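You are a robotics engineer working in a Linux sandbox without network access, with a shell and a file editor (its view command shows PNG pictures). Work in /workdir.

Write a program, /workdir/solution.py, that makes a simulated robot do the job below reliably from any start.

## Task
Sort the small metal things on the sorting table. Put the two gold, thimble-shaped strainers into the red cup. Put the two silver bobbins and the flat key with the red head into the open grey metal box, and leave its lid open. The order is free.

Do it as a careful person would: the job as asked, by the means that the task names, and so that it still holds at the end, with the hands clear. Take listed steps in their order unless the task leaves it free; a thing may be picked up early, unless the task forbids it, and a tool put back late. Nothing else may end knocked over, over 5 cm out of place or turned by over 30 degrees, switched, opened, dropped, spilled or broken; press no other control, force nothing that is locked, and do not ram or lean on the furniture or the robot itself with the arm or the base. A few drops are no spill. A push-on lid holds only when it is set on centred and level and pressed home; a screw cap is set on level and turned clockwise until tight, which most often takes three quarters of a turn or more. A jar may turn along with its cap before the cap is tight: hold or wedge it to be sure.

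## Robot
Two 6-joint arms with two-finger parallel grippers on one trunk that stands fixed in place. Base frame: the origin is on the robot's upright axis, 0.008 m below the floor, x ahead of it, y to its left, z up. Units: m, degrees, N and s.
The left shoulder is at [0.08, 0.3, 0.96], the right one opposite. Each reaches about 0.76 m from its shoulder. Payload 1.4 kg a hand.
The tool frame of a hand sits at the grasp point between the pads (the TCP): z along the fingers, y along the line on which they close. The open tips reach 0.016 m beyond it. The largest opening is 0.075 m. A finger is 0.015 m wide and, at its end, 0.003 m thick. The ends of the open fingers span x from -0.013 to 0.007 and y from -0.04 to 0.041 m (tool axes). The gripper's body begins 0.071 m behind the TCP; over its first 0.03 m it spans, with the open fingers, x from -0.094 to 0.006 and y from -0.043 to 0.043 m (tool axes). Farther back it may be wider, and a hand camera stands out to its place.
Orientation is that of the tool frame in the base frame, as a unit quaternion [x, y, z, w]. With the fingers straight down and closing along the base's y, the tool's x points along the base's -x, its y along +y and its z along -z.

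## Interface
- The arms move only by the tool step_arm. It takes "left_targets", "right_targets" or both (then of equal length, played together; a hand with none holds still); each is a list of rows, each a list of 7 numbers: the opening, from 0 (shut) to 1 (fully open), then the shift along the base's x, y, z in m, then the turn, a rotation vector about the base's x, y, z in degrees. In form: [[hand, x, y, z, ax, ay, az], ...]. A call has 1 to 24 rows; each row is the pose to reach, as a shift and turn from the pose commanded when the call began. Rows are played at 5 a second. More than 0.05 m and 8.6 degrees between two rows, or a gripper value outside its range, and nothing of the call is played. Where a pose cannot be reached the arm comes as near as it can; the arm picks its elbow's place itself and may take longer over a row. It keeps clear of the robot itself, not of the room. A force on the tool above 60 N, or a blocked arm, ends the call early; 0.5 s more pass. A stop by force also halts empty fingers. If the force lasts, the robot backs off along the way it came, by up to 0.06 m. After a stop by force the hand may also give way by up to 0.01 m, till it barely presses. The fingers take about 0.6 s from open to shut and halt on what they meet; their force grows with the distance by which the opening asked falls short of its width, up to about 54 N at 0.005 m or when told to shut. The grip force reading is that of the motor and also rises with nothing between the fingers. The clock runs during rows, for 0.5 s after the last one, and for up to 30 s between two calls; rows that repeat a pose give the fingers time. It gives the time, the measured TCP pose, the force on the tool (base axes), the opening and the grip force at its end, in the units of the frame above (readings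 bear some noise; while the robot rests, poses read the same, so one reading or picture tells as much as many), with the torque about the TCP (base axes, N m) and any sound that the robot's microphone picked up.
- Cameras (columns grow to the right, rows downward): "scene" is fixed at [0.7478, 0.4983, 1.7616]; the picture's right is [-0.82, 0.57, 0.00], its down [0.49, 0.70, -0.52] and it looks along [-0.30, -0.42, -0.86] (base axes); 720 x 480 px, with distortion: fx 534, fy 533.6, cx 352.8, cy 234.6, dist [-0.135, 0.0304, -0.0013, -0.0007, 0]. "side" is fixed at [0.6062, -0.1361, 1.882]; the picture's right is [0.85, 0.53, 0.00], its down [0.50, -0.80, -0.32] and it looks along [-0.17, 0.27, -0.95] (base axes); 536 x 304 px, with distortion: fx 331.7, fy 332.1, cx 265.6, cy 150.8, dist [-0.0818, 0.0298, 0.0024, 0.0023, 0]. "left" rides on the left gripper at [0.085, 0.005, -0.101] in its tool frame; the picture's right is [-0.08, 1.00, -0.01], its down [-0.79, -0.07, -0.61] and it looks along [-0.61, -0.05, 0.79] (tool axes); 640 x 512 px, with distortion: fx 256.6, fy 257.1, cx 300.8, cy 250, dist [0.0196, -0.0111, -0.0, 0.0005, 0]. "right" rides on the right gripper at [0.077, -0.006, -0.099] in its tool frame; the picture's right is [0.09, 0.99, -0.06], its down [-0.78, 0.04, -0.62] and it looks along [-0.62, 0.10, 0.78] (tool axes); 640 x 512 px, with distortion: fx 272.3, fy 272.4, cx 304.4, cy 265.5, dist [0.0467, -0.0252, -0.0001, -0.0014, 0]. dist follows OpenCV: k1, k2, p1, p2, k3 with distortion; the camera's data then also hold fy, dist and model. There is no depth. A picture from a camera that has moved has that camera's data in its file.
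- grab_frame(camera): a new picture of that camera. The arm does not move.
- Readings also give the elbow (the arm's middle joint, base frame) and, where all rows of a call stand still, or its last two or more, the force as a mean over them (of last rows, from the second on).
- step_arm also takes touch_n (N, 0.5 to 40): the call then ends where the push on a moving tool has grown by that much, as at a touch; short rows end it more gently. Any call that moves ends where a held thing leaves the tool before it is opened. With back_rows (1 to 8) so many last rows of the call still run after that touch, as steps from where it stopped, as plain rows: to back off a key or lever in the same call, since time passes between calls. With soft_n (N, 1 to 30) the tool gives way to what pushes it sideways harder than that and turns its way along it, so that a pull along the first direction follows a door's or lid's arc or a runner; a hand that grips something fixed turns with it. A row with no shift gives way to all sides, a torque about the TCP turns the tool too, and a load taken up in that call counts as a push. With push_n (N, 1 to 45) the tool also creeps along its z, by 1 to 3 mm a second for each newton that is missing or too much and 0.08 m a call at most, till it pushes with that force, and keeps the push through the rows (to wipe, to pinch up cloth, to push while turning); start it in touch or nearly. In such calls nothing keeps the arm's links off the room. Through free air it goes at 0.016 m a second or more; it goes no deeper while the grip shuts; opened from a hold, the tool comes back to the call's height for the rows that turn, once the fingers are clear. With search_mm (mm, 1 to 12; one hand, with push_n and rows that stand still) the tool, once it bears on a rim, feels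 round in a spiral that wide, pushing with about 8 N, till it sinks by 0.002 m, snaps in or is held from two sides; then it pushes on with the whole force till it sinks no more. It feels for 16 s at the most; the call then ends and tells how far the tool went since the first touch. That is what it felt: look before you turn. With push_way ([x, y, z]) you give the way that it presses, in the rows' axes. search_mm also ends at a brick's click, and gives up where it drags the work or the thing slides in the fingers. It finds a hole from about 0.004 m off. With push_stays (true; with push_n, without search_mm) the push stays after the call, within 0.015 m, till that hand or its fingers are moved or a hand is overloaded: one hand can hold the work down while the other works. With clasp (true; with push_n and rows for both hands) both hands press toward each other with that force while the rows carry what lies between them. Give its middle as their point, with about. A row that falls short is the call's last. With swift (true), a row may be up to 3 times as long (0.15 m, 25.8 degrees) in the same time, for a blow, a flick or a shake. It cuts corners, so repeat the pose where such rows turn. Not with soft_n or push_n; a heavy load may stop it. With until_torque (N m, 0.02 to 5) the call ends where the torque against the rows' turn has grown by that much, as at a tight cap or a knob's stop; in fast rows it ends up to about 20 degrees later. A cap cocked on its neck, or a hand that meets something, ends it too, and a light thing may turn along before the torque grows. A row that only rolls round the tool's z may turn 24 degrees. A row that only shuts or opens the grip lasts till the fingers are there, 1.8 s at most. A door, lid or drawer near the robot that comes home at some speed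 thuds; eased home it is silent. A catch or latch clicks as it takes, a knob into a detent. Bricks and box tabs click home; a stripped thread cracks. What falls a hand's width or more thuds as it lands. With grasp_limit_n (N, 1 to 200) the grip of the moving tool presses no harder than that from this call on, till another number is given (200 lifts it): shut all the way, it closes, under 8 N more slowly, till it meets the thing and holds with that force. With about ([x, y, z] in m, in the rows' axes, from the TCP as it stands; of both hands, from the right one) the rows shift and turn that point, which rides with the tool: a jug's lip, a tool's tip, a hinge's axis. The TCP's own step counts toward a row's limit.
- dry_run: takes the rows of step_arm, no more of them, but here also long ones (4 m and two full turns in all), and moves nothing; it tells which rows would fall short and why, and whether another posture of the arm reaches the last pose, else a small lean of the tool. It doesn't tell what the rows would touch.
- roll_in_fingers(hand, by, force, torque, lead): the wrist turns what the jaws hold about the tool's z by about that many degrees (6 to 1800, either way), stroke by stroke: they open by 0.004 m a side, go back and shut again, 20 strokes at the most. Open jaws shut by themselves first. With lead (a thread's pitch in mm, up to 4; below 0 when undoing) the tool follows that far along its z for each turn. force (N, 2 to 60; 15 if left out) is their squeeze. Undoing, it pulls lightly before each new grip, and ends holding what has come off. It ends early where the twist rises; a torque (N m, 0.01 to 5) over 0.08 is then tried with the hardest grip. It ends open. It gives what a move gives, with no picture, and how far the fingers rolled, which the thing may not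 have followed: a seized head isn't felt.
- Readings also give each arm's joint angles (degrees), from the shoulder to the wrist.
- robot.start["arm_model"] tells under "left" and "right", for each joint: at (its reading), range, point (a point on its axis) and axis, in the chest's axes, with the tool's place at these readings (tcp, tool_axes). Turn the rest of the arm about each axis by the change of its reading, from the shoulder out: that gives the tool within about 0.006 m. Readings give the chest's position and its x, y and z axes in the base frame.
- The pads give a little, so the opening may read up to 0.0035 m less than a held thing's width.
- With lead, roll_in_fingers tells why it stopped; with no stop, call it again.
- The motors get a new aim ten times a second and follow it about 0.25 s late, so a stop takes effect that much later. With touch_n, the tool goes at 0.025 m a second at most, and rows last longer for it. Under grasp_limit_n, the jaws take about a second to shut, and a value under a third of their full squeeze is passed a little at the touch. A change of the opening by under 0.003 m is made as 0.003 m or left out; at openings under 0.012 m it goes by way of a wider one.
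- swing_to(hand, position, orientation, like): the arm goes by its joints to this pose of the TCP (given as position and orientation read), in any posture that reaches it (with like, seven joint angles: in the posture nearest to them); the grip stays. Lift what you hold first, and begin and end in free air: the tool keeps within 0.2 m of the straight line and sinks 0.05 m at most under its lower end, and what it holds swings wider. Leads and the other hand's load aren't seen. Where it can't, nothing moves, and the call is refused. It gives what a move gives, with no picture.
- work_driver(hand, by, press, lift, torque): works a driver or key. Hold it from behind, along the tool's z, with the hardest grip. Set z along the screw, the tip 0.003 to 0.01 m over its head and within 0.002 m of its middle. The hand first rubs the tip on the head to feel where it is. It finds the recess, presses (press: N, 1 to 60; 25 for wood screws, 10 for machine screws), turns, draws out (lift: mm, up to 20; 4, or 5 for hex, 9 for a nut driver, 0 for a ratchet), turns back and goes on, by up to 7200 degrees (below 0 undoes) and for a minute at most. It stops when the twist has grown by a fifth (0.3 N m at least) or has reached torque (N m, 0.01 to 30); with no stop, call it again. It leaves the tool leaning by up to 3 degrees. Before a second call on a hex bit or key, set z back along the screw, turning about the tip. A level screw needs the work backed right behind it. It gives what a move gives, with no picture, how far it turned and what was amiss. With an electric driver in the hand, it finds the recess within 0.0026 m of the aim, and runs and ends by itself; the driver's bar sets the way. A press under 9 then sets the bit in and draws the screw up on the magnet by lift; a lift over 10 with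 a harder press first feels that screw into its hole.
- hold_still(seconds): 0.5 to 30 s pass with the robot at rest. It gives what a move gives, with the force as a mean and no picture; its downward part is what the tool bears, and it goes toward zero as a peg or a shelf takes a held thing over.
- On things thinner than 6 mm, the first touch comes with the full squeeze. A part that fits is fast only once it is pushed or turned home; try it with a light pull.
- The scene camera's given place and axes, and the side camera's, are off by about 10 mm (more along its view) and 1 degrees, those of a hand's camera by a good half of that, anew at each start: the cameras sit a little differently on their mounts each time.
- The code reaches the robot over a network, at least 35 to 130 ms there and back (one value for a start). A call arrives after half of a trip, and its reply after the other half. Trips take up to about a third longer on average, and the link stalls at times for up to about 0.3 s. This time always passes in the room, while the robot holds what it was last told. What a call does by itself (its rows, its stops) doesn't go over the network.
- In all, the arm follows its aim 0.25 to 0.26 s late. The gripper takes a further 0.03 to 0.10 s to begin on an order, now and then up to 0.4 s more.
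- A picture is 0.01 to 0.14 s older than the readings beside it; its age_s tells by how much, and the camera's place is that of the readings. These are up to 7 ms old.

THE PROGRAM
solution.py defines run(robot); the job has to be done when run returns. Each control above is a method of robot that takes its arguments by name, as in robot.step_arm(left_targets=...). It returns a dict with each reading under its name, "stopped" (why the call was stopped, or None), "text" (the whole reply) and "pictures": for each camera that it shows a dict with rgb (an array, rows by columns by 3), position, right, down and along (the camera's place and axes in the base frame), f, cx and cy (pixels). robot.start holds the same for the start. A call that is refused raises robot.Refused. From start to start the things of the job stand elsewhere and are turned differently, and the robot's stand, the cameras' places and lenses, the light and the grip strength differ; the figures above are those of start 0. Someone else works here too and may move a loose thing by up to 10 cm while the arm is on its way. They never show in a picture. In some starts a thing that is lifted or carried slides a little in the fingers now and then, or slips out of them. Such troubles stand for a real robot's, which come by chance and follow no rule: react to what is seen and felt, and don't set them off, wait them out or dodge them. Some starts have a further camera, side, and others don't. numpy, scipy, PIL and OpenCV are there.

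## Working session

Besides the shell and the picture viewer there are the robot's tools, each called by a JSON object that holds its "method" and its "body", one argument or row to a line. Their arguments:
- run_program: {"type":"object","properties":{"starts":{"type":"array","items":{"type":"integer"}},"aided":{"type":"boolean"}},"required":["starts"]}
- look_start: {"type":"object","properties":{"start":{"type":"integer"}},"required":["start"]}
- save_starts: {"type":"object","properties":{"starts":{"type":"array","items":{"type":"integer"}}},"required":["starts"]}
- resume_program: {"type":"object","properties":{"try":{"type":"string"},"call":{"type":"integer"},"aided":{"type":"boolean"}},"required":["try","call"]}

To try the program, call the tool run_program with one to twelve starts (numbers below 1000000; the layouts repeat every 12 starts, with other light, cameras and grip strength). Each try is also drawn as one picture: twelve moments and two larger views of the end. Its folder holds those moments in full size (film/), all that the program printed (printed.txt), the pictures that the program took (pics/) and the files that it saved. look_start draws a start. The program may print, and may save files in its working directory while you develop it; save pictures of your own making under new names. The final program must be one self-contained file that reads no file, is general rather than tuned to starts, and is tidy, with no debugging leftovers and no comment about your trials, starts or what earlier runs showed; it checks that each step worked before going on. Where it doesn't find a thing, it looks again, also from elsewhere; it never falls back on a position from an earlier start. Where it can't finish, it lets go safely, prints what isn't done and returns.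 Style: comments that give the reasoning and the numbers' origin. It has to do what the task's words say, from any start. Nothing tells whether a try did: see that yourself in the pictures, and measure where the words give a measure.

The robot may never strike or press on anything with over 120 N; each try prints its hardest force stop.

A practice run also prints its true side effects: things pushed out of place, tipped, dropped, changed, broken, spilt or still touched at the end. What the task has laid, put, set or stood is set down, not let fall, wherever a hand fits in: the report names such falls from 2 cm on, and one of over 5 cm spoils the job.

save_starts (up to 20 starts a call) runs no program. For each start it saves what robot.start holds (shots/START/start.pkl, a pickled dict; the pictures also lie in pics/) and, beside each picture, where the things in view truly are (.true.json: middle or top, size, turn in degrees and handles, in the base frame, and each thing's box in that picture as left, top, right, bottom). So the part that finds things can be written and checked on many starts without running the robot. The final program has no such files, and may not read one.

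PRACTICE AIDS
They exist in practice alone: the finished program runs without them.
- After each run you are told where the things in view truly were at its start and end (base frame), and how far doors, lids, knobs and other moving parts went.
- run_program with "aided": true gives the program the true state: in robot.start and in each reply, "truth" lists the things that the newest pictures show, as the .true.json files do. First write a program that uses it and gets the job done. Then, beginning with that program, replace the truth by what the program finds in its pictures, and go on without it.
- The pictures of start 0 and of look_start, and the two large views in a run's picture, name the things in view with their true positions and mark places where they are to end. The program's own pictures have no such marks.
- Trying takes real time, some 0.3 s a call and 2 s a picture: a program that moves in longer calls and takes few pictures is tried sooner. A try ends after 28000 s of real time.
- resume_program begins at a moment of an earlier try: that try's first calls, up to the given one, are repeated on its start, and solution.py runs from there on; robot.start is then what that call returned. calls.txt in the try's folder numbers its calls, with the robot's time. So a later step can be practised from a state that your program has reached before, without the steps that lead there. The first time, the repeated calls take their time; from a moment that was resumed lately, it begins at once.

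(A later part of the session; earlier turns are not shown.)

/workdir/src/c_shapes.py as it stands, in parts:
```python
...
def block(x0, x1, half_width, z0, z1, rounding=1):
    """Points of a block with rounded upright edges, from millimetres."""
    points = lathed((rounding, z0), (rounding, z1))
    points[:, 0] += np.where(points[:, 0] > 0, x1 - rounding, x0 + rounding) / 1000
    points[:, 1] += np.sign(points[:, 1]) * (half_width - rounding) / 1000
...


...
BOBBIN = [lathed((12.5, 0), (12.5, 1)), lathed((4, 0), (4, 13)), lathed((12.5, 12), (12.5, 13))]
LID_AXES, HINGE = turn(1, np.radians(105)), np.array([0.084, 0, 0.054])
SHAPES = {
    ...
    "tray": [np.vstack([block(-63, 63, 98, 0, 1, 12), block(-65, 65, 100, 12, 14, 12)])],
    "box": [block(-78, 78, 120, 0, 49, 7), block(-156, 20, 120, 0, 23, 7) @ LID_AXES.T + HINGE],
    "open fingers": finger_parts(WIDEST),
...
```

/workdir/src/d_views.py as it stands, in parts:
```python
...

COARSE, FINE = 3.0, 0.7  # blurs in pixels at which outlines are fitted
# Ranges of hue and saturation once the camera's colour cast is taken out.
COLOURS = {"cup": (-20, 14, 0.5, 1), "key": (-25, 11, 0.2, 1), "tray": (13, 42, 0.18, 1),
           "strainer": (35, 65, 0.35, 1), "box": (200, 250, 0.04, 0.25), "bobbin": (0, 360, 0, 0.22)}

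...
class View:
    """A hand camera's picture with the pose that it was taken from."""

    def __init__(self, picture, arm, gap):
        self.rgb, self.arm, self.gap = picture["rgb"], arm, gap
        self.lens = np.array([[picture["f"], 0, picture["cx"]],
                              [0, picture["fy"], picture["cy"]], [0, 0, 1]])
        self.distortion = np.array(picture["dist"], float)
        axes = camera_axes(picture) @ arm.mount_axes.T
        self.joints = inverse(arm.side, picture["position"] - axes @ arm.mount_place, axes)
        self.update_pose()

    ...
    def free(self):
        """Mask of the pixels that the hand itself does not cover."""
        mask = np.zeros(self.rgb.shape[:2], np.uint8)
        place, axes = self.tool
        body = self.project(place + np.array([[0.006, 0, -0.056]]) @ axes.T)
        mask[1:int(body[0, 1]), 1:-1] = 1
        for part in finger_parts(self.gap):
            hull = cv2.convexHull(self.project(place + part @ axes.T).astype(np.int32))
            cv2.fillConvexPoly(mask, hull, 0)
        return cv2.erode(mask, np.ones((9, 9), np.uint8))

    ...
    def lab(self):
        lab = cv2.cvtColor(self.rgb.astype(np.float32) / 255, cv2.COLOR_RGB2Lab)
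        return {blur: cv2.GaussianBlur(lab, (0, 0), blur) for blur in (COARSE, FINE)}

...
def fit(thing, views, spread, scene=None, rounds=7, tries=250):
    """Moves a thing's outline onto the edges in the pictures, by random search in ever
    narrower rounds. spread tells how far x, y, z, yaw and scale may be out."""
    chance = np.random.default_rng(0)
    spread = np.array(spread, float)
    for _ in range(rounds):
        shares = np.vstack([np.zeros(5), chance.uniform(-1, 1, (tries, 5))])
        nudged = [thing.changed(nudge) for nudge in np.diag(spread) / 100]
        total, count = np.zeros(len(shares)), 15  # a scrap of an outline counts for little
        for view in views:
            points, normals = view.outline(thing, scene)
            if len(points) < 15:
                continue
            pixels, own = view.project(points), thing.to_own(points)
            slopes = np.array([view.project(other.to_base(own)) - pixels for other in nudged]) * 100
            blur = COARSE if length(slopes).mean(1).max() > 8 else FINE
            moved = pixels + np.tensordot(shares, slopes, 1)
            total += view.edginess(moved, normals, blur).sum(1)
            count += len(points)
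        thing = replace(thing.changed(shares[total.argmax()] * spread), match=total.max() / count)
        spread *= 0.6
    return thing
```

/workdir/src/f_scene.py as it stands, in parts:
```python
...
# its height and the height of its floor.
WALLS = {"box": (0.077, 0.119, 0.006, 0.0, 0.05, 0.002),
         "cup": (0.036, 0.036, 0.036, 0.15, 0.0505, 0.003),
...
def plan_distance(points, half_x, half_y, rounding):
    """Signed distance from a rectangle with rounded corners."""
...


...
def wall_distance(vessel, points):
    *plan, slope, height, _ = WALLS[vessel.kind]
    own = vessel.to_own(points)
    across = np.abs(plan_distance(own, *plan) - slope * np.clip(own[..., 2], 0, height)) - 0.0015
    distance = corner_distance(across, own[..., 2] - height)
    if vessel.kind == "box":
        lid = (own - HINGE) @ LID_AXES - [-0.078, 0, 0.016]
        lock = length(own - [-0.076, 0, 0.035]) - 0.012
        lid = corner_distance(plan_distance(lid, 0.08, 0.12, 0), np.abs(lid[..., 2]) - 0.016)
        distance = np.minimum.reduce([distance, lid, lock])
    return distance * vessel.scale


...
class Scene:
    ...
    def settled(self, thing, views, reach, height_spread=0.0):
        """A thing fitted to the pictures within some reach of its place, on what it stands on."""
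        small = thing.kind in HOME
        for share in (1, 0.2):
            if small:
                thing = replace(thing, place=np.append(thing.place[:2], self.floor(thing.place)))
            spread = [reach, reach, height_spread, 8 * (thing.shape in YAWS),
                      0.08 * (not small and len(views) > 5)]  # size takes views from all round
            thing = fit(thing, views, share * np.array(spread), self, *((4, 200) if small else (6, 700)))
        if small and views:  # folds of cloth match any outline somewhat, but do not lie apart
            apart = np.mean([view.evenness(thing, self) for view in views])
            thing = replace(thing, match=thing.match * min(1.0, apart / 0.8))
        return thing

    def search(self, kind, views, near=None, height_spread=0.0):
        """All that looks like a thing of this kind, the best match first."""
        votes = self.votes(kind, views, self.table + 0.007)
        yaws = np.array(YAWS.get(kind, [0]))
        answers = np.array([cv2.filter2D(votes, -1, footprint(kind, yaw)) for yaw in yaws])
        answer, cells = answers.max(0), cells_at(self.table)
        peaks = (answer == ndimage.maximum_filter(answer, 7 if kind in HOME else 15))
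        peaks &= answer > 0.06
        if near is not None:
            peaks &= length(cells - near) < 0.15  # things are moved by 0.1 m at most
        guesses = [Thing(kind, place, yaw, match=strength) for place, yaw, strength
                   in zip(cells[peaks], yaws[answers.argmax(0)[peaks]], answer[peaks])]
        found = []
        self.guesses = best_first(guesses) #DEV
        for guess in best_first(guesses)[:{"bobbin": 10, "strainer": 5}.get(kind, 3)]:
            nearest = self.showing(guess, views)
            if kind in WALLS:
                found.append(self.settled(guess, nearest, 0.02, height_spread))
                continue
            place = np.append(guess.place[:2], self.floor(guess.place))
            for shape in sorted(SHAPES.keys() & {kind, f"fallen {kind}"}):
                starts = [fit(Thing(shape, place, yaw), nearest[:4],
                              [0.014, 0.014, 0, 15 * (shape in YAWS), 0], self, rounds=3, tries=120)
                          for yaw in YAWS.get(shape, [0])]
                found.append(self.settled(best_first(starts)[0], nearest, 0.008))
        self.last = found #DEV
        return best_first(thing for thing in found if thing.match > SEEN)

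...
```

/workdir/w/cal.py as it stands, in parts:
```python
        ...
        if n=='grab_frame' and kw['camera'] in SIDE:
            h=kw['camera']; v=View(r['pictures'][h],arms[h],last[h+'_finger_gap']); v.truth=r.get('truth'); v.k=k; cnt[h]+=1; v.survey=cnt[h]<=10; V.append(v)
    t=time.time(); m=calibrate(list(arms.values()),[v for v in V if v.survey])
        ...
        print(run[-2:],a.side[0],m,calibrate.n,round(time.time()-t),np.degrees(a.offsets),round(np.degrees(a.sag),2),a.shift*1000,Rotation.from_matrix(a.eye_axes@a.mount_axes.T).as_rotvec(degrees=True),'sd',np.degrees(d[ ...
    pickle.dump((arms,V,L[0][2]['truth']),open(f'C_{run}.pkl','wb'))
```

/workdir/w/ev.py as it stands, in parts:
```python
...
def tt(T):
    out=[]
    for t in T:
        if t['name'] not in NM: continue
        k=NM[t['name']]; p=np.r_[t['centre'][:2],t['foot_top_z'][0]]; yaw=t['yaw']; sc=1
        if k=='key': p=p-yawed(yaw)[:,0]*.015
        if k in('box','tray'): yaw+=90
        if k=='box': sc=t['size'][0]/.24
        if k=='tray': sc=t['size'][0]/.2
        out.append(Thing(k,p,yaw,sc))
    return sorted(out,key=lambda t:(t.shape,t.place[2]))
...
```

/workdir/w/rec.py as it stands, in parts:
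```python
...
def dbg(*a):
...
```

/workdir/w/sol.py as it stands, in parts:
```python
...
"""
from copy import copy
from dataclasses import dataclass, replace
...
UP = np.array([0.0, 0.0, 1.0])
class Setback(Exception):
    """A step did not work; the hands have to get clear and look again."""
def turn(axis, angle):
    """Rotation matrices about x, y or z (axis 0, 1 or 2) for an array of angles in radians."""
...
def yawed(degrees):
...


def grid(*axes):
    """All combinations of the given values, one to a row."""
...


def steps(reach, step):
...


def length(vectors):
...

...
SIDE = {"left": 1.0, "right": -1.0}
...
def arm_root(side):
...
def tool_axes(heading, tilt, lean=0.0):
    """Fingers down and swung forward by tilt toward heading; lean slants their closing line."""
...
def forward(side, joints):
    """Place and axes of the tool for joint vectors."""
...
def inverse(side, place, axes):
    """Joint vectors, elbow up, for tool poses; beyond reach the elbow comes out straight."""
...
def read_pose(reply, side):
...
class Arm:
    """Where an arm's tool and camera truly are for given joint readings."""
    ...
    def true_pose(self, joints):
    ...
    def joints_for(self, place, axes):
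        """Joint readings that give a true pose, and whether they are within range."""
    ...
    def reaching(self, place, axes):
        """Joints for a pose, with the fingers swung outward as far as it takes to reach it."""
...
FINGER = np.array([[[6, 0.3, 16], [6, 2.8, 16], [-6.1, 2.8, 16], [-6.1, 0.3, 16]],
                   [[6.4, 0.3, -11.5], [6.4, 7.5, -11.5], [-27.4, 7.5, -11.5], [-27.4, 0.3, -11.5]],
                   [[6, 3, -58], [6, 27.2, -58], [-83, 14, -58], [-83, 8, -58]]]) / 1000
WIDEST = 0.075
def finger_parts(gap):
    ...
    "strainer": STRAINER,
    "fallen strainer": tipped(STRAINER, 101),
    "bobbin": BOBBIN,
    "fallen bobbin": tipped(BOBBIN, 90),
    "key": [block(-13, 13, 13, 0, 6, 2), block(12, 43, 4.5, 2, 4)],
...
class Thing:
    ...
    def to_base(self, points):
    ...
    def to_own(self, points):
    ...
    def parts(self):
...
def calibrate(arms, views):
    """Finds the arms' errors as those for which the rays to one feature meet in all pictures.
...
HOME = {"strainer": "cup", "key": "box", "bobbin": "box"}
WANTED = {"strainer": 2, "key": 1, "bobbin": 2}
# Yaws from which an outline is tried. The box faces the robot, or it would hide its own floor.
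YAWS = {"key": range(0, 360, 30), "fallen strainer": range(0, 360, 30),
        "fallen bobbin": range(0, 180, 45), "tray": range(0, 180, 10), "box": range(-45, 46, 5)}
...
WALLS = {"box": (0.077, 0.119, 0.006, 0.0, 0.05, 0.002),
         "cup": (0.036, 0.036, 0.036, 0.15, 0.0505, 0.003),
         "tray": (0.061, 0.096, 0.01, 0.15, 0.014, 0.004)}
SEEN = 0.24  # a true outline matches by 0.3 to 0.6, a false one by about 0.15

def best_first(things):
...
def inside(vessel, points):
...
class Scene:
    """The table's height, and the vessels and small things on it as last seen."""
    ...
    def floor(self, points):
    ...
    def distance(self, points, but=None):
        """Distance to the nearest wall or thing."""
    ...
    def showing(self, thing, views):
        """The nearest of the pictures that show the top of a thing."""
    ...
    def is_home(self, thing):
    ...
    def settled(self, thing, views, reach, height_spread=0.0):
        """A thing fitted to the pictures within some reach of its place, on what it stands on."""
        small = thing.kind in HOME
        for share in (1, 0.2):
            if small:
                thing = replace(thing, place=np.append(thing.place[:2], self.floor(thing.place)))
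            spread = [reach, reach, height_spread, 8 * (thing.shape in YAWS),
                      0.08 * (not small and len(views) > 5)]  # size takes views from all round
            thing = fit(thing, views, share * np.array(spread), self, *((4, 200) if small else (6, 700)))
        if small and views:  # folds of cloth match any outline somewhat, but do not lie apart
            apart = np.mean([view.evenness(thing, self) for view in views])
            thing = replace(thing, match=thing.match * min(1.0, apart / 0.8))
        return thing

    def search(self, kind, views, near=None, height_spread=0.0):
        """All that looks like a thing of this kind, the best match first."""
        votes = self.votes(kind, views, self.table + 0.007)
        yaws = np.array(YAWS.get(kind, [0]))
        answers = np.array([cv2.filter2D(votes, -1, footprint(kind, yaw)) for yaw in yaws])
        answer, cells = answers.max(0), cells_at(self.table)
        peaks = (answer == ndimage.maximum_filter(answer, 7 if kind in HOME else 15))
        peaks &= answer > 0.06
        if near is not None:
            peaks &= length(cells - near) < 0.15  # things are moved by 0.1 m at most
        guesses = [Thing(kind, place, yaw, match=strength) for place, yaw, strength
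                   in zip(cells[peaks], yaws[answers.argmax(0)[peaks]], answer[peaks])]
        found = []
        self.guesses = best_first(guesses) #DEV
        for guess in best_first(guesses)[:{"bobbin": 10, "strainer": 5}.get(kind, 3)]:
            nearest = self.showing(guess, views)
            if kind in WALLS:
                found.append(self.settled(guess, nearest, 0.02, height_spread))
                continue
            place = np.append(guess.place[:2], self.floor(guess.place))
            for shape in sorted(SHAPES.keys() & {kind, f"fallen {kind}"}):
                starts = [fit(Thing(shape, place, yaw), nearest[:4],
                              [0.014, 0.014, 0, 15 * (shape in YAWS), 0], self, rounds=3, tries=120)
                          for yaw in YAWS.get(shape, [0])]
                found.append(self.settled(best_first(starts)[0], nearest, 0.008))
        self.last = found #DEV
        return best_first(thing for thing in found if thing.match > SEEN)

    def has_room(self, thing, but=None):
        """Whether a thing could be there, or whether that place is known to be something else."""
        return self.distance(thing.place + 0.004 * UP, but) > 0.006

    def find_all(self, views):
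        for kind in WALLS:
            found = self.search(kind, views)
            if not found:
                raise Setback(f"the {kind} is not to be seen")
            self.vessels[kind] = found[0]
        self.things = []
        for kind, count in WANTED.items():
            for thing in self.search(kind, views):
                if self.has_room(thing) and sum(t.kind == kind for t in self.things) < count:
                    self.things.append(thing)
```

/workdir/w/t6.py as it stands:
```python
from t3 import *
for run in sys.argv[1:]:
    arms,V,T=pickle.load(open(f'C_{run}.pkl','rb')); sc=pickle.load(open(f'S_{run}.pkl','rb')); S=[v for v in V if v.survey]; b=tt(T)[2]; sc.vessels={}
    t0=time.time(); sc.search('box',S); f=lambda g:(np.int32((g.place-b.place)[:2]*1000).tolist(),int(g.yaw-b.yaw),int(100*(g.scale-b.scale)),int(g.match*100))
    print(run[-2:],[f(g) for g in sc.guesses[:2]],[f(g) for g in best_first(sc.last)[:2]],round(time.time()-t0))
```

```bash
cd /workdir; python - <<'EOF'
s=open('src/d_views.py').read()
s=s.replace("COARSE, FINE = 3.0, 0.7  # blurs in pixels at which outlines are fitted","FINE, MEDIUM, COARSE = 0.7, 3.0, 7.0  # blurs in pixels at which outlines are fitted")
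s=s.replace("for blur in (COARSE, FINE)}","for blur in (FINE, MEDIUM, COARSE)}")
s=s.replace("            blur = COARSE if length(slopes).mean(1).max() > 8 else FINE\n","""            reach = length(slopes).mean(1).max()
            blur = FINE if reach < 8 else MEDIUM if reach < 18 or spread[0] < 0.016 else COARSE
""")
open('src/d_views.py','w').write(s)
s=open('src/f_scene.py').read()
s=s.replace("self.settled(guess, nearest, 0.02,","self.settled(guess, nearest, 0.035,").replace("for share in (1, 0.2):","for share in (1, 0.2) if small else (1, 0.5, 0.1):").replace("(6, 700)","(4, 700)")
s=s.replace('"box": (0.077, 0.119, 0.006, 0.0, 0.05, 0.002)','"box": (0.081, 0.124, 0.006, 0.0, 0.053, 0.002)').replace("[-0.078, 0, 0.016]","[-0.081, 0, 0.016]").replace("[-0.076, 0, 0.035]) - 0.012","[-0.08, 0, 0.036]) - 0.012").replace("plan_distance(lid, 0.08, 0.12, 0)","plan_distance(lid, 0.085, 0.126, 0)")
open('src/f_scene.py','w').write(s)
s=open('src/c_shapes.py').read()
s=s.replace("np.array([0.084, 0, 0.054])","np.array([0.088, 0, 0.056])").replace("[block(-78, 78, 120, 0, 49, 7), block(-156, 20, 120, 0, 23, 7)","[block(-82, 82, 125, 0, 51, 7), block(-163, 20, 125, 0, 24, 7)")
open('src/c_shapes.py','w').write(s)
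EOF
sed -i "s|t\['size'\]\[0\]/.24|t['size'][0]/.25|" w/ev.py
w/mk.sh; cd w; export OMP_NUM_THREADS=1 OPENBLAS_NUM_THREADS=1; (python t6.py 005_start{24..29} > o1 2>&1 & python t6.py 005_start{30..35} > o2 2>&1; wait); cat o1 o2;  (python det.py 005_start{24..29} > o1 2>&1 & python det.py 005_start{30..35} > o2 2>&1; wait); cat o1 o2
```

```text
24 [([-2, 6], -2, 0, 37), ([-66, -769], 3, 0, 31)] [([2, -1], 0, 0, 31), ([336, -377], 6, 2, 16)] 1
25 [([26, 2], 0, 6, 44), ([-77, 414], -25, 6, 34)] [([-1, 0], 0, 0, 32), ([-29, 391], -41, 6, 19)] 1
26 [([330, -370], -5, 0, 47), ([6, 5], 0, 0, 46)] [([1, 0], 0, 0, 28), ([280, -385], -12, 6, 20)] 1
27 [([16, -2], -1, -7, 54), ([288, -346], 4, -7, 38)] [([0, -2], 0, 0, 25), ([-176, -678], 0, -16, 14)] 1
28 [([9, 11], -2, -6, 46), ([293, -368], -2, -6, 39)] [([0, 0], 0, 0, 29), ([-146, -668], 0, 0, 17)] 1
29 [([32, 6], 6, 7, 43), ([328, -345], 1, 7, 43)] [([-1, 0], 0, 0, 30), ([-63, -668], 0, 7, 18)] 1
30 [([25, 4], 0, 1, 45), ([289, -399], 10, 1, 36)] [([-1, 0], 0, 0, 31), ([317, -418], 0, 9, 19)] 1
31 [([11, 9], 3, -2, 44), ([343, -282], -12, -2, 39)] [([1, 1], 0, 0, 27), ([343, -257], -3, -8, 15)] 1
32 [([14, 16], 1, -8, 45), ([330, -331], -4, -8, 44)] [([1, 0], 0, 0, 29), ([-113, -735], 0, -2, 14)] 1
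33 [([30, 5], 2, 2, 48), ([262, -386], -3, 2, 36)] [([-2, 0], 0, 0, 32), ([202, -381], 1, 6, 21)] 1
34 [([37, 7], 1, 6, 45), ([249, -376], 21, 6, 28)] [([1, 0], 0, 0, 33), ([223, -332], 9, 11, 15)] 1
35 [([22, 12], 8, -3, 45), ([-145, -723], 3, -3, 26)] [([-1, 0], 0, 0, 28), ([-133, -655], 0, -4, 19)] 1
24 z-2.0 |box 3mm 31 (16) |cup 4mm 49 (20) |tra 3mm 53 (33) |str 2mm 50/23 1mm 32/13 (17) |key 1mm 50 (0) |bob 1mm 40/19 1mm 37/12 (18) 9s
25 z-5.4 |box 1mm 32 (20) |cup 1mm 56 (9) |tra 1mm 55 (19) |str 1mm 56/27 0mm 34/17 (22) |key 1mm 43 (0) |bob 1mm 40/27 1mm 35/16 (18) 9s
26 z-4.9 |box 1mm 29 (15) |cup 1mm 53 (10) |tra 3mm 47 |str 2mm 53/24 1mm 35/15 (25) |key 1mm 47 (15) |bob 2mm 37/19 2mm 35/15 (17) 9s
27 z-4.8 |box 4mm 25 (17) |cup 2mm 56 (10) |tra 2mm 50 |str 2mm 47/24 1mm 34/16 (27) |key 1mm 51 (19) |bob 2mm 41/22 3mm 27/16 (18) 9s
28 z-8.8 |box 3mm 29 (19) |cup 2mm 51 (13) |tra 2mm 45 (9) |str 4mm 42/26 2mm 38/21 (27) |key 3mm 45 (0) |bob 2mm 33/17 3mm 32/24 (17) 9s
29 z-3.7 |box 1mm 30 (18) |cup 4mm 50 (24) |tra 2mm 48 |str 1mm 47/24 1mm 37/15 (9) |key 1mm 42 (16) |bob 0mm 34/21 1mm 31/14 (15) 9s
30 z-5.9 |box 2mm 31 (19) |cup 5mm 52 (15) |tra 1mm 54 |str 1mm 46/26 69mm 23/10 (22) |key 2mm 48 (19) |bob 1mm 37/25 1mm 34/16 (20) 9s
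31 z-6.0 |box 2mm 28 (15) |cup 1mm 55 (12) |tra 1mm 51 |str 1mm 46/21 1mm 31/16 (14) |key 2mm 40 (0) |bob 2mm 33/26 F0mm 26/25 (24) 9s
32 z-3.6 |box 2mm 29 (14) |cup 1mm 58 (21) |tra 1mm 53 |str 1mm 53/26 1mm 35/16 (11) |key 0mm 45 (16) |bob 1mm 37/18 1mm 37/29 (19) 9s
33 z-5.1 |box 2mm 32 (22) |cup 1mm 60 (9) |tra 1mm 53 (17) |str 0mm 53/27 1mm 37/20 (8) |key 2mm 44 (0) |bob 0mm 40/22 1mm 39/21 (22) 9s
34 z-5.6 |box 2mm 34 (16) |cup 2mm 53 (10) |tra 1mm 53 |str 1mm 59/35 0mm 37/18 (21) |key 1mm 50 (18) |bob 2mm 38/26 1mm 32/17 (18) 9s
35 z-4.1 |box 2mm 28 (19) |cup 3mm 57 (8) |tra 2mm 55 (13) |str 2mm 53/29 1mm 39/19 (13) |key 1mm 48 |bob 0mm 39/22 1mm 35/24 (19) 9s
```

```bash
cd /workdir; python - <<'EOF'
s=open('src/d_views.py').read()
s=s.replace('''    def __init__(self, picture, arm, gap):
        self.rgb, self.arm, self.gap = picture["rgb"], arm, gap
''','''    def __init__(self, picture, arm, in_front):
        """in_front holds the convex parts, in the tool frame, of the fingers and their load."""
        self.rgb, self.arm, self.in_front = picture["rgb"], arm, in_front
''').replace("for part in finger_parts(self.gap):","for part in self.in_front:")
open('src/d_views.py','w').write(s)
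s=open('w/cal.py').read().replace("last[h+'_finger_gap'])","finger_parts(last[h+'_finger_gap']))"); open('w/cal.py','w').write(s)

s=open('src/f_scene.py').read()
s=s[:s.index('    def has_room(')]+'''    def has_room(self, thing, but=None):
        """Whether a thing could be there, or whether that place is known to be something else."""
        return self.distance(thing.place + 0.004 * UP, but) > 0.006

    def find_again(self, thing, views):
        """A known thing or vessel as fresh pictures show it near its place, or None."""
        found = [self.settled(thing, views, 0.007)]
        if found[0].match < SURE:
            found += [other for other in self.search(thing.kind, views, thing.place)
                      if thing.kind in WALLS or self.has_room(other, thing)]
        # It takes a clearly better match to believe that it has gone elsewhere.
        best = max(found, key=lambda other: other.match + 0.04 * (other is found[0]))
        dbg('again', thing.shape, thing.place, [(t.shape, np.int32((t.place - thing.place) * 1000).tolist(), round(t.yaw - thing.yaw), round(t.match * 100)) for t in found[:4]]) #DEV
        if best.match < SEEN:
            return None
        self.update(thing, best)
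        return best

    def update(self, old, new):
        if old.kind in WALLS:  # what lies in a vessel goes along with it
            self.vessels[old.kind] = new
            if length(new.place - old.place) > 0.01:
                self.things = [replace(thing, place=new.to_base(old.to_own(thing.place)))
                               if inside(old, thing.place) else thing for thing in self.things]
        else:
            self.things = [new if thing is old else thing for thing in self.things]

    def find_all(self, views):
        """Finds everything afresh. What has been put away may be hidden by its vessel's walls,
        so it is taken to be there still unless it turns up elsewhere."""
        for kind in WALLS:
            known = self.vessels.get(kind)
            if known and self.find_again(known, self.showing(known, views)):
                continue
            found = self.search(kind, views)
            if not found:
                raise Setback(f"the {kind} is not to be seen")
            self.update(known or found[0], found[0])
        put_away, self.things = [thing for thing in self.things if self.is_home(thing)], []
        for kind, count in WANTED.items():
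            remembered = [replace(thing, match=SURE) for thing in put_away if thing.kind == kind]
            for thing in best_first(self.search(kind, views) + remembered):
                if self.has_room(thing) and sum(t.kind == kind for t in self.things) < count:
                    self.things.append(thing)
        dbg('all', round(self.table, 4), *[f'\\n     {t.shape} {t.place.round(4)} {t.yaw:.0f} {t.scale:.2f} {t.match:.2f}' for t in [*self.vessels.values(), *self.things]]) #DEV


'''
s=s.replace('SEEN = 0.24  # a true outline matches by 0.3 to 0.6, a false one by about 0.15','SEEN, SURE = 0.2, 0.3  # a true outline matches by 0.25 to 0.6, a false one by 0.1 to 0.25')
s=s.replace('WANTED = {"strainer": 2, "key": 1, "bobbin": 2}','WANTED = {"key": 1, "strainer": 2, "bobbin": 2}  # the easiest to tell first')
s=s.replace('''        guesses = [Thing(kind, place, yaw, match=strength) for''','''        scale = self.vessels[kind].scale if kind in self.vessels else 1.0
        guesses = [Thing(kind, place, yaw, scale, strength) for''')
s=s.replace("0.08 * (not small and len(views) > 5)]  # size takes views from all round","0.08 * (not small and thing.kind not in self.vessels)]")
open('src/f_scene.py','w').write(s)
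EOF
cat > src/g_plan.py <<'EOF'
# ------------------------------------------------------------------------------------- planning


@dataclass(frozen=True)
class Hold:
    """How a shape is taken."""
    point: tuple  # comes to lie between the pads
    width: float
    tips: float  # least height of the fingertips above its foot
    most_tilt: float
    across: tuple = ()  # headings against its yaw, if it is not round


HOLDS = {
    # High on the mesh, so that the fingers need hardly enter the cup.
    "strainer": Hold((0, 0, 0.03), 0.021, 0.015, 55),
    "fallen strainer": Hold((0.002, 0, 0.012), 0.023, 0.002, 50, (0, 180)),
    "bobbin": Hold((0, 0, 0.008), 0.025, 0.002, 30),
    "fallen bobbin": Hold((0, 0, 0.0125), 0.025, 0.002, 40, (0, 90, 180, 270)),
    # The head is 6 mm high, so the tips go down until they rest lightly beside it.
    "key": Hold((0, 0, 0.003), 0.026, -0.002, 18, (0, 180)),
}
SPARE, LET_GO = 0.022, 0.007  # how much wider than a thing the fingers come to it and leave it


@dataclass(frozen=True, eq=False)
class Pose:
    place: np.ndarray
    axes: np.ndarray
    cost: float = 0.0


def hand_balls(arm, gap):
    """Balls (x, y, z, radius in the tool frame) that stand for the fingers, body and camera."""
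    shares = np.linspace(0, 1, 8)[:, None, None]
    edges = np.concatenate([FINGER, FINGER[:, 1:3].mean(1, keepdims=True)], 1)
    finger = np.vstack([(edges[k] * (1 - shares) + edges[k + 1] * shares).reshape(-1, 3)
                        for k in (0, 1)]) + [0, gap / 2, 0]
    fingers = np.pad(np.vstack([finger, finger * [1, -1, 1]]), ((0, 0), (0, 1)))
    body = grid([-0.085, -0.045, -0.003], [-0.036, -0.012, 0.012, 0.036], [-0.068, -0.095], [0.015])
    return np.vstack([fingers, body, [*arm.eye_place, 0.022], [-0.11, 0, -0.16, 0.04]])


def carried(points, place, axes):
    """Points of the tool frame in the base frame, for one pose or many."""
    return place[..., None, :] + points[:, :3] @ np.swapaxes(axes, -1, -2)


def room(scene, balls, place, axes, but=None):
    """How far the hand stays from everything; only the fingers may come down to the floor."""
    points, radii = carried(balls, place, axes), balls[:, 3]
    above = np.where(radii > 0, points[..., 2] - scene.table - 0.004, np.inf)
    return (np.minimum(scene.distance(points, but), above) - radii).min(-1)


def cheapest(arm, places, axes, costs, room_at):
    """Of the poses within reach, the one that costs least once tight room is charged for."""
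    order = np.argsort(costs)
    order = order[arm.joints_for(places[order], axes[order])[1]]
    best = None
    for first in range(0, len(order), 200):
        batch = order[first:first + 200]
        if best and best.cost <= costs[batch[0]]:
            break
        free = room_at(places[batch], axes[batch])
        totals = costs[batch] + (np.maximum(0.01 - free, 0) / 0.004) ** 2
        totals[free < 0.0015] = np.inf
        if totals.min() < (best.cost if best else np.inf):
            best = Pose(places[batch[totals.argmin()]], axes[batch[totals.argmin()]], totals.min())
    if not best:
        raise Setback(f"the {arm.side} hand has no room or reach for it")
    return best


def plan_grip(arm, scene, thing):
    """The pose at which to shut the fingers on a thing."""
    hold, bearing = HOLDS[thing.shape], arm.bearing(thing.place)
    # Far out the fingers cannot point down. Taken at the tilt that its vessel will call for,
    # the thing arrives there level.
    goal = scene.vessels[HOME[thing.kind]].place + 0.05 * UP
    outward = arm.true_pose(arm.reaching(goal, tool_axes(arm.bearing(goal), 12)))[1]
    wish = min(np.degrees(np.arccos(-outward[2, 2])) + 2, hold.most_tilt)
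    headings = thing.yaw + np.array(hold.across) if hold.across else bearing + steps(100, 10)
    heading, skew, tilt, lean = grid(headings, steps(24 * bool(hold.across), 8),
                                     np.arange(-24, 57, 3), steps(32, 4)).T
    axes = tool_axes(heading + skew, tilt, lean)
    places = thing.to_base(hold.point) - axes @ [-0.001, 0, 0.006]
    ends = FINGER[0] + [0, hold.width / 2, 0]
    lowest = carried(np.vstack([ends, ends * [1, -1, 1]]), places, axes)[..., 2].min(1)
    too_deep = np.maximum(thing.place[2] + hold.tips - lowest, 0)
    places += axes[..., 2] / axes[:, 2, 2:] * too_deep[:, None]
    askew = np.abs((heading + skew - bearing + 180) % 360 - 180)
    costs = askew / 60 + np.abs(tilt - wish) / 12 + (skew / 10) ** 2 + np.abs(lean) / 3
    balls = np.vstack([hand_balls(arm, hold.width + spare) for spare in (0, SPARE)])
    return cheapest(arm, places, axes, costs, lambda *pose: room(scene, balls, *pose, thing))


def load_points(thing, grip):
    """A gripped thing's points in the tool frame; the shutting fingers centre it."""
    points = (np.vstack(thing.parts())[::2] - grip.place) @ grip.axes
    middle = (thing.to_base(HOLDS[thing.shape].point) - grip.place) @ grip.axes
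    return points - [0, middle[1], 0]


def plan_release(arm, scene, thing, grip):
    """The pose at which to let go, in its vessel, of a thing that was taken with this grip."""
    vessel = scene.vessels[HOME[thing.kind]]
    bearing = arm.bearing(vessel.place)
    if vessel.kind == "cup":
        # Two collars just fit side by side; the first goes to the far side, out of the way.
        ways = yawed(bearing + np.arange(0, 360, 30))[..., 0]
        spots, first_choice = vessel.place + 0.017 * ways, vessel.place + 0.017 * ways[0]
    else:
        spots = vessel.to_base(grid([-0.04, -0.02, 0, 0.02], steps(0.07, 0.035), [0]))
        first_choice = vessel.to_base([-0.01, -0.035, 0])
    others = [other.place for other in scene.things
              if other is not thing and inside(vessel, other.place)]
    spot_costs = length(spots - first_choice) / (0.2 if others else 0.02)
    for other in others:
        spot_costs += np.maximum(0.065 - length(spots - other), 0) / 0.005
    spot, askew, tip, fall = grid(range(len(spots)), steps(45, 15), np.arange(-30, 46, 3),
                                  np.array([2, 5, 8, 11, 14, 17, 22, 28, 35, 43]) / 1000).T
    heading = np.degrees(np.arctan2(-grip.axes[0, 1], grip.axes[1, 1]))
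    motion = yawed(bearing) @ turn(1, -np.radians(tip)) @ yawed(askew - heading)
    axes, load = motion @ grip.axes, load_points(thing, grip)
    places = spots[spot.astype(int)] + motion @ (grip.place - thing.place)
    places[:, 2] = scene.floor(vessel.place) + fall - (axes[:, 2] @ load.T).min(1)
    costs = (spot_costs[spot.astype(int)] - spot_costs.min() + np.abs(askew) / 45
             + (tip / 18) ** 2 + (fall / 0.01) ** 2)
    balls = hand_balls(arm, HOLDS[thing.shape].width + LET_GO)

    def room_at(*pose):
        beside_load = scene.distance(carried(load, *pose), thing).min(1)
        return np.minimum(room(scene, balls, *pose, thing), 4 * (beside_load + 0.0015))

    return cheapest(arm, places, axes, costs, room_at)


EOF
cat > src/h_hand.py <<'EOF'
# ----------------------------------------------------------------------------------------- moving

# By how much friction keeps each joint behind its command, whichever way it last went.
FRICTION_LAG = np.radians([0.17, 0.48, 0.43, 0.3, 0.26, 0.24])
BRISK, LADEN, GENTLE = 0.04, 0.025, 0.008  # metres a row
GRIP_FORCE = 20  # ample for a few grams, and kind to the mesh


class Hand:
    """Drives one arm to true poses."""

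    def __init__(self, robot, side):
        self.robot, self.side, self.arm = robot, side, Arm(side, robot.start)
        self.reply, self.lag = robot.start, np.zeros(6)
        self.opening, self.load = WIDEST, None

    def joints(self):
        return inverse(self.side, *read_pose(self.reply, self.side))

    def pose(self):
        return Pose(*self.arm.true_pose(self.joints()))

    def gap(self):
        return self.reply[f"{self.side}_finger_gap"]

    def holds(self):
        return self.opening == 0 and self.gap() > 0.004

    def look(self):
        picture = self.robot.grab_frame(camera=self.side)["pictures"][self.side]
        load = [] if self.load is None else [self.load * 1.15]  # it may have slid a little
        return View(picture, self.arm, finger_parts(self.gap()) + load)

    def play(self, path, **options):
        """Plays joint vectors as rows, each ahead by the friction's lag. Rows count from the
        last command, which is taken to be that far ahead of the reading."""
        for first in range(0, len(path), 24):
            last = self.joints()
            commands = [last + self.lag]
            for joints in path[first:first + 24]:
                self.lag = np.clip(self.lag + 2 * (joints - last), -FRICTION_LAG, FRICTION_LAG)
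                commands.append(joints + self.lag)
                last = joints
            places, axes = forward(self.side, np.array(commands))
            turns = Rotation.from_matrix(axes[1:] @ axes[0].T).as_rotvec(degrees=True)
            rows = np.column_stack([np.full(len(turns), self.opening / WIDEST),
                                    places[1:] - places[0], turns])
            try:
                self.reply = self.robot.step_arm(**{f"{self.side}_targets": rows.tolist()}, **options)
            except self.robot.Refused as refusal:
                raise Setback(str(refusal)) from refusal
            if self.load is not None and not self.holds():
                self.load = None
                raise Setback("it slipped out of the fingers")
            if self.reply["stopped"]:
                self.lag = np.zeros(6)
                raise Setback(f"the arm was stopped: {self.reply['stopped']}")

    def line(self, start, goal):
        """Joints along a straight line of the TCP, the tool turning as the joints would have it."""
        ends = [self.arm.reaching(pose.place, pose.axes) for pose in (start, goal)]
        axes = self.arm.true_pose(np.linspace(*ends, 20))[1]
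        return np.array([self.arm.reaching(*pose)
                         for pose in zip(np.linspace(start.place, goal.place, 20), axes)])

    def move(self, goal, pace=None):
        """Goes straight to a pose, easing in and out."""
        pace = pace or (BRISK if self.load is None else LADEN)
        path = np.vstack([self.joints(), self.line(self.pose(), goal)[1:]])
        places, axes = forward(self.side, path)
        turns = Rotation.from_matrix(axes[1:] @ np.swapaxes(axes[:-1], 1, 2)).magnitude()
        effort = np.maximum(length(np.diff(places, axis=0)) / pace, np.degrees(turns) / 6.5)
        reached = np.append(0, np.cumsum(effort))
        count = int(np.ceil(reached[-1])) + 2
        speeds = np.minimum(3, np.minimum(np.arange(count) + 1, count - np.arange(count)))
        marks = np.append(np.cumsum(speeds) / speeds.sum(), 1) * reached[-1]
        self.play(np.column_stack([np.interp(marks, reached, angles) for angles in path.T]))
        dbg('  move', self.side[0], goal.place, 'err', np.round((self.pose().place - goal.place) * 1000, 1), 'tilt', round(np.degrees(np.arccos(-self.pose().axes[2, 2]))), self.reply[self.side + '_ft_force'], self.gap()) #DEV

    def move_exactly(self, goal, pace=GENTLE):
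        for _ in range(3):
            self.move(goal, pace)
            miss = length(self.pose().place - goal.place)
            if miss < 0.0015:
                return
            if miss > 0.015:
                raise Setback("something is in the hand's way")

    def set_fingers(self, opening):
        self.opening, self.load = opening, None
        self.play([self.joints()] * 3, grasp_limit_n=GRIP_FORCE)


EOF
cat > src/i_job.py <<'EOF'
# -------------------------------------------------------------------------------------- the job

# Poses of the left hand as x, y, z, heading and tilt; the right one's are their mirror images.
# They keep a hand's breadth above where the hands start, and work each joint through its range.
PARKED = (0.28, 0.4, 1.03, 20, 15)
SURVEY = [(0.36, 0.36, 1.06, 0, 25), (0.4, 0.42, 1.05, -45, 20), (0.46, 0.33, 1.08, -85, 10),
          (0.44, 0.28, 1.04, -35, 5), (0.5, 0.25, 1.14, 0, 40), (0.46, 0.3, 1.04, 55, 15),
          (0.4, 0.22, 0.99, 0, 10), (0.36, 0.12, 1.1, -15, 30), (0.48, 0.05, 1.06, -80, 20),
          (0.46, -0.06, 1.02, -45, 30), (0.53, 0.06, 1.02, -20, 45), (0.45, 0.1, 1.06, 35, 25)]
# Two shorter rounds, taken in turn, for looking over the table again.
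ROUNDS = [[(0.38, 0.38, 1.05, 10, 10), (0.46, 0.3, 1.06, -50, 15), (0.4, 0.15, 1.04, -10, 10),
           (0.48, 0.02, 1.04, -30, 15)],
          [(0.44, 0.42, 1.05, -30, 10), (0.42, 0.25, 1.02, 0, 0), (0.47, 0.15, 1.06, 45, 15),
           (0.46, 0.05, 1.04, -75, 10)]]
TRAVEL_HEIGHT = 0.072  # of the hand's or its load's lowest point: 15 mm above the box's walls
ATTEMPTS = 24


def mirrored(hand, x, y, z, heading, tilt):
    side = SIDE[hand.side]
    return Pose(np.array([x, y * side, z]), tool_axes(heading * side, tilt))


class Job:
    def __init__(self, robot):
        self.hands = [Hand(robot, side) for side in SIDE]
        self.scene, self.busy, self.rounds = None, None, 0

    def raised(self, hand, pose):
        """The same pose, at least so high that nothing on the table but the lid can be hit."""
        balls = self.balls(hand)
        for _ in range(2):  # higher up the hand has to tilt more, which lowers its camera
            place, axes = hand.arm.true_pose(hand.arm.reaching(pose.place, pose.axes))
            lowest = (carried(balls, place, axes)[:, 2] - balls[:, 3]).min()
            pose = Pose(place + UP * max(self.scene.table + TRAVEL_HEIGHT - lowest, 0), pose.axes)
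        return pose

    @staticmethod
    def balls(hand):
        balls = hand_balls(hand.arm, max(hand.gap(), hand.opening))
        return balls if hand.load is None else np.vstack([balls, np.pad(hand.load, ((0, 0), (0, 1)))])

    def rise(self, hand):
        goal = self.raised(hand, hand.pose())
        if goal.place[2] - hand.pose().place[2] > 0.005:
            hand.move(goal, LADEN)

    def travel(self, hand, pose, opening=None):
        """Brings a hand above a pose, round the lid if need be, with the other hand parked."""
        if self.busy not in (hand, None):
            self.park(self.busy)
        self.busy = hand
        if not self.scene:
            hand.move(pose)
            return
        self.rise(hand)
        if opening:
            hand.opening = opening
        start, goal = hand.pose(), self.raised(hand, pose)
        drawn_in = [Pose(np.minimum(end.place, [0.42, 1, 2]), end.axes) for end in (start, goal)]
        for route in ([start, goal], [start, *drawn_in, goal]):
            path = np.vstack([hand.line(*leg) for leg in zip(route, route[1:])])
            free = room(self.scene, self.balls(hand), *hand.arm.true_pose(path))
            if free.min() >= min(0.01, free[0] - 0.002):
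                for stop in route[1:]:
                    hand.move(stop)
                return
        raise Setback("the lid is in the way")

    def park(self, hand):
        self.travel(hand, mirrored(hand, *PARKED))
        self.busy = None

    def pictures_from(self, poses):
        views = []
        for hand in sorted(self.hands, key=lambda hand: hand is not self.busy):
            for pose in poses[::-1] if hand is self.busy else poses:
                self.travel(hand, mirrored(hand, *pose), WIDEST)
                views.append(hand.look())
        return views

    def survey(self):
        """Calibrates the arms and finds the table with all that is on it."""
        for hand in self.hands:
            pose = hand.pose()
            hand.move(Pose(np.maximum(pose.place, [0, -1, 0.98]), pose.axes))
            self.park(hand)
        views = self.pictures_from(SURVEY)
        agreeing = calibrate([hand.arm for hand in self.hands], views)
        dbg('calibrated', agreeing, *[(np.degrees(h.arm.offsets).round(1), h.arm.fingers_seen) for h in self.hands]) #DEV
        if agreeing < 400:
            raise Setback("the pictures do not agree with each other")
        scene = Scene(views)
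        scene.find_all(views)
        self.scene = scene

    def look_round(self):
        self.rounds += 1
        self.scene.find_all(self.pictures_from(ROUNDS[self.rounds % 2]))

    def choose_hand(self, thing):
        offers = []
        for hand in self.hands:
            with suppress(Setback):
                grip = plan_grip(hand.arm, self.scene, thing)
                release = plan_release(hand.arm, self.scene, thing, grip)
                stretch = length(np.array([grip.place, release.place]) - arm_root(hand.side)).sum()
                offers.append((grip.cost + release.cost + stretch / 0.1, hand))
                dbg('offer', hand.side, grip.cost, release.cost, stretch) #DEV
        if not offers:
            raise Setback("neither hand can bring it to its vessel")
        return min(offers, key=lambda offer: offer[0])[1]

    def seen_again(self, hand, thing):
        found = self.scene.find_again(thing, [hand.look()])
        if not found:
            raise Setback(f"the {thing.kind} is no longer where it was")
        return found

    def pick(self, hand, thing):
        """Grips a thing. Returns it as last seen, and the pose of the grip."""
        for _ in range(4):
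            hold, before = HOLDS[thing.shape], thing
            self.travel(hand, plan_grip(hand.arm, self.scene, thing), hold.width + SPARE)
            thing = self.seen_again(hand, thing)
            if has_moved(before, thing):
                continue
            # A last look from just above it, as it may be moved at any time.
            grip, before = plan_grip(hand.arm, self.scene, thing), thing
            hand.move_exactly(Pose(grip.place + 0.028 * UP, grip.axes), LADEN)
            thing = self.seen_again(hand, thing)
            if not has_moved(before, thing):
                break
        else:
            raise Setback("it does not stay in one place")
        goal = Pose(grip.place + thing.place - before.place, grip.axes)
        hand.move_exactly(Pose(goal.place + 0.006 * UP, goal.axes))
        hand.move(goal, GENTLE)
        hand.set_fingers(0)
        dbg('gripped', thing.shape, thing.place, hand.gap(), hand.pose().place - goal.place) #DEV
        if not 0.4 * hold.width < hand.gap() < hold.width + 0.013:
            hand.set_fingers(hold.width + SPARE)
            raise Setback("the fingers missed it")
        self.scene.things.remove(thing)
        hand.load = load_points(thing, hand.pose())
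        return thing, hand.pose()

    def put(self, hand, thing, grip):
        """Carries a gripped thing to its vessel and sets it down inside."""
        for _ in range(4):
            vessel = self.scene.vessels[HOME[thing.kind]]
            self.travel(hand, plan_release(hand.arm, self.scene, thing, grip))
            if not has_moved(vessel, self.seen_again(hand, vessel)):
                break
        else:
            raise Setback(f"the {vessel.kind} does not stay in one place")
        release = plan_release(hand.arm, self.scene, thing, grip)
        hand.move_exactly(self.raised(hand, release))
        hand.move_exactly(Pose(release.place + 0.015 * UP, release.axes))
        hand.move(release, GENTLE)
        motion = release.axes @ grip.axes.T
        spot = hand.pose().place + motion @ (thing.place - grip.place)
        dbg('release', spot, 'fall', carried(hand.load, hand.pose().place, hand.pose().axes)[:, 2].min() - self.scene.floor(spot), 'tip', np.degrees(np.arccos(min(1, motion[2, 2]))).round(), release.cost) #DEV
        hand.set_fingers(hand.gap() + LET_GO)
        thing = replace(thing, place=np.append(spot[:2], self.scene.floor(spot)),
                        yaw=thing.yaw + np.degrees(np.arctan2(motion[1, 0], motion[0, 0])))
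        self.scene.things.append(thing)
        self.rise(hand)
        self.scene.find_again(thing, [hand.look()])

    def sort(self, thing):
        dbg('== sort', thing.shape, thing.place) #DEV
        hand = self.choose_hand(thing)
        thing, grip = self.pick(hand, thing)
        try:
            self.put(hand, thing, grip)
        except Setback:
            if hand.holds():
                self.travel(hand, grip)
                hand.move(Pose(grip.place + 0.003 * UP, grip.axes), GENTLE)
                hand.set_fingers(hand.gap() + LET_GO)
            raise

    def waiting(self):
        """What is still to be sorted: the tall strainers first, as they stand in the hands' way."""
        things = [thing for thing in self.scene.things if not self.scene.is_home(thing)]
        return sorted(things, key=lambda thing: (
            thing.kind != "strainer", length(thing.place - self.scene.vessels[HOME[thing.kind]].place)))

    def missing(self):
        home = Counter(thing.kind for thing in self.scene.things if self.scene.is_home(thing))
        return Counter(WANTED) - home

    def work(self):
        fresh = False
        for _ in range(ATTEMPTS):
            try:
                if not self.scene:
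                    self.survey()
                elif not fresh or not self.waiting():
                    self.look_round()
                    if not self.missing():
                        return
                else:
                    self.sort(self.waiting()[0])
                fresh = True
            except Setback as setback:
                print(f"Setback: {setback}.")
                dbg('SETBACK', setback) #DEV
                fresh = False


def run(robot):
    job = Job(robot)
    job.work()
    if job.busy:
        job.park(job.busy)
    for kind, count in (job.missing() if job.scene else WANTED).items():
        print(f"Not done: {count} x {kind} not in the {HOME[kind]}.")
EOF
python - <<'EOF'
s=open('/workdir/src/a_base.py').read()
s=s.replace('from copy import copy','from collections import Counter\nfrom contextlib import suppress\nfrom copy import copy')
open('/workdir/src/a_base.py','w').write(s)
EOF
cat > w/mk.sh <<'EOF'
#!/bin/sh
cd /workdir; cat src/*.py w/rec.py > solution.py; (cat src/*.py; echo; echo 'def dbg(*a):'; echo '    if VERB: print(*a)'; echo 'VERB=[]') > w/sol.py
EOF
w/mk.sh; cd w; cat > pl.py <<'EOF'
from t3 import *
for run in sys.argv[1:]:
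    arms,V,T=pickle.load(open(f'C_{run}.pkl','rb')); sc=pickle.load(open(f'S_{run}.pkl','rb')); j=Job.__new__(Job); j.scene=sc; out=run[-2:]; t0=time.time()
    class H: pass
    j.hands=[]
    for a in arms.values(): h=H(); h.arm=a; h.side=a.side; j.hands.append(h)
    for t in j.waiting():
        try: h=j.choose_hand(t)
        except Setback as e: out+=' | FAIL '+t.shape; continue
        g=plan_grip(h.arm,sc,t); r=plan_release(h.arm,sc,t,g); tl=lambda R:int(np.degrees(np.arccos(min(1,abs(R[2,2]))))); m=r.axes@g.axes.T
        spot=r.place+m@(t.place-g.place); hold=HOLDS[t.shape]
        out+=f' | {t.shape[:3]} {h.side[0]} t{tl(g.axes)} roll{np.degrees(h.arm.joints_for(g.place,g.axes)[0][5]):.0f} c{room(sc,hand_balls(h.arm,hold.width+SPARE),g.place,g.axes,t)*1000:.0f}>t{tl(r.axes)} c{room(sc,hand_balls(h.arm,hold.width+LET_GO),r.place,r.axes,t)*1000:.0f} f{(carried(load_points(t,g),r.place,r.axes)[:,2].min()-sc.floor(spot))*1000:.0f}'
        sc.update(t,replace(t,place=np.r_[spot[:2],sc.floor(spot)]))
    print(out,round(time.time()-t0))
EOF
export OMP_NUM_THREADS=1 OPENBLAS_NUM_THREADS=1; (python pl.py 005_start{24..29} > o1 2>&1 & python pl.py 005_start{30..35} > o2 2>&1; wait); cat o1 o2
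```

```text
24 | str l t50 roll-0 c10>t56 c8 f11 | str r t50 roll4 c10>t50 c4 f17 | bob l t24 roll9 c11>t24 c25 f2 | key l t18 roll-24 c23>t18 c22 f2 | bob l t18 roll10 c9>t18 c10 f2 2
25 | str r t39 roll-2 c30>t45 c10 f2 | str r t39 roll-1 c20>t36 c6 f11 | key l t18 roll-51 c33>t18 c11 f2 | bob l t18 roll-3 c32>t18 c14 f2 | bob l t18 roll37 c9>t18 c16 f2 2
26 | str l t48 roll1 c18>t51 c8 f2 | str l t48 roll-7 c15>t42 c4 f8 | bob l t14 roll1 c10>t14 c28 f2 | key l t42 roll-93 c8>t42 c12 f2 | bob l t14 roll0 c25>t18 c10 f2 3
27 | str r t48 roll3 c19>t50 c9 f8 | str r t48 roll3 c15>t45 c7 f17 | key l t18 roll80 c9>t18 c32 f2 | bob l t24 roll11 c12>t24 c19 f2 | bob l t24 roll0 c20>t27 c10 f5 4
28 | str r t42 roll1 c22>t48 c9 f2 | str r t42 roll1 c28>t36 c7 f11 | key l t18 roll-25 c14>t18 c24 f2 | bob l t21 roll0 c33>t21 c25 f2 | bob l t21 roll19 c10>t21 c12 f2 3
29 | str r t39 roll5 c24>t45 c9 f2 | str r t39 roll5 c32>t32 c8 f11 | key l t14 roll89 c14>t14 c26 f2 | bob l t14 roll2 c43>t14 c13 f2 | bob l t18 roll11 c9>t24 c10 f2 2
30 | str r t50 roll-1 c8>t57 c9 f14 | str r t48 roll-1 c11>t48 c5 f17 | bob l t21 roll-1 c31>t21 c25 f2 | key l t18 roll-80 c10>t18 c29 f2 | bob l t21 roll-1 c26>t21 c15 f2 2
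31 | str l t45 roll0 c27>t48 c8 f2 | str l t45 roll0 c24>t39 c6 f11 | key l t26 roll19 c9>t26 c20 f2 | fal l t14 roll-7 c12>t14 c24 f2 | bob l t14 roll0 c10>t18 c12 f2 2
32 | str l t50 roll3 c9>t56 c9 f14 | str r t48 roll-0 c11>t50 c8 f22 | key l t29 roll-72 c8>t29 c33 f2 | bob l t29 roll24 c11>t29 c34 f2 | bob l t14 roll3 c18>t14 c17 f2 3
33 | str r t32 roll1 c15>t39 c10 f2 | str r t32 roll1 c52>t30 c7 f11 | bob l t29 roll3 c26>t29 c21 f2 | key l t18 roll48 c25>t21 c24 f2 | bob l t29 roll4 c39>t32 c11 f2 3
34 | str r t50 roll0 c13>t57 c8 f17 | str r t50 roll-0 c9>t50 c4 f17 | bob l t29 roll1 c44>t29 c29 f2 | key l t18 roll92 c17>t21 c23 f2 | bob l t29 roll51 c10>t24 c11 f2 4
35 | str r t48 roll-2 c15>t63 c7 f28 | str r t48 roll-2 c11>t63 c7 f28 | bob l t29 roll0 c8>t29 c19 f2 | key l t21 roll41 c9>t27 c19 f2 | bob l t36 roll-0 c15>t39 c9 f2 4
```

```bash
cd /workdir; python - <<'EOF'
s=open('src/i_job.py').read()
s=s.replace('''class Job:''','''def has_moved(before, after):
    """Whether a thing is so far from where it was taken to be that the plan has to be made anew."""
    turned = abs((after.yaw - before.yaw + 180) % 360 - 180) * (after.shape in YAWS)
    return length(after.place - before.place) > 0.008 or turned > 8 or after.shape != before.shape


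class Job:''')
open('src/i_job.py','w').write(s)
EOF
w/mk.sh
```

```text
(no output)
```

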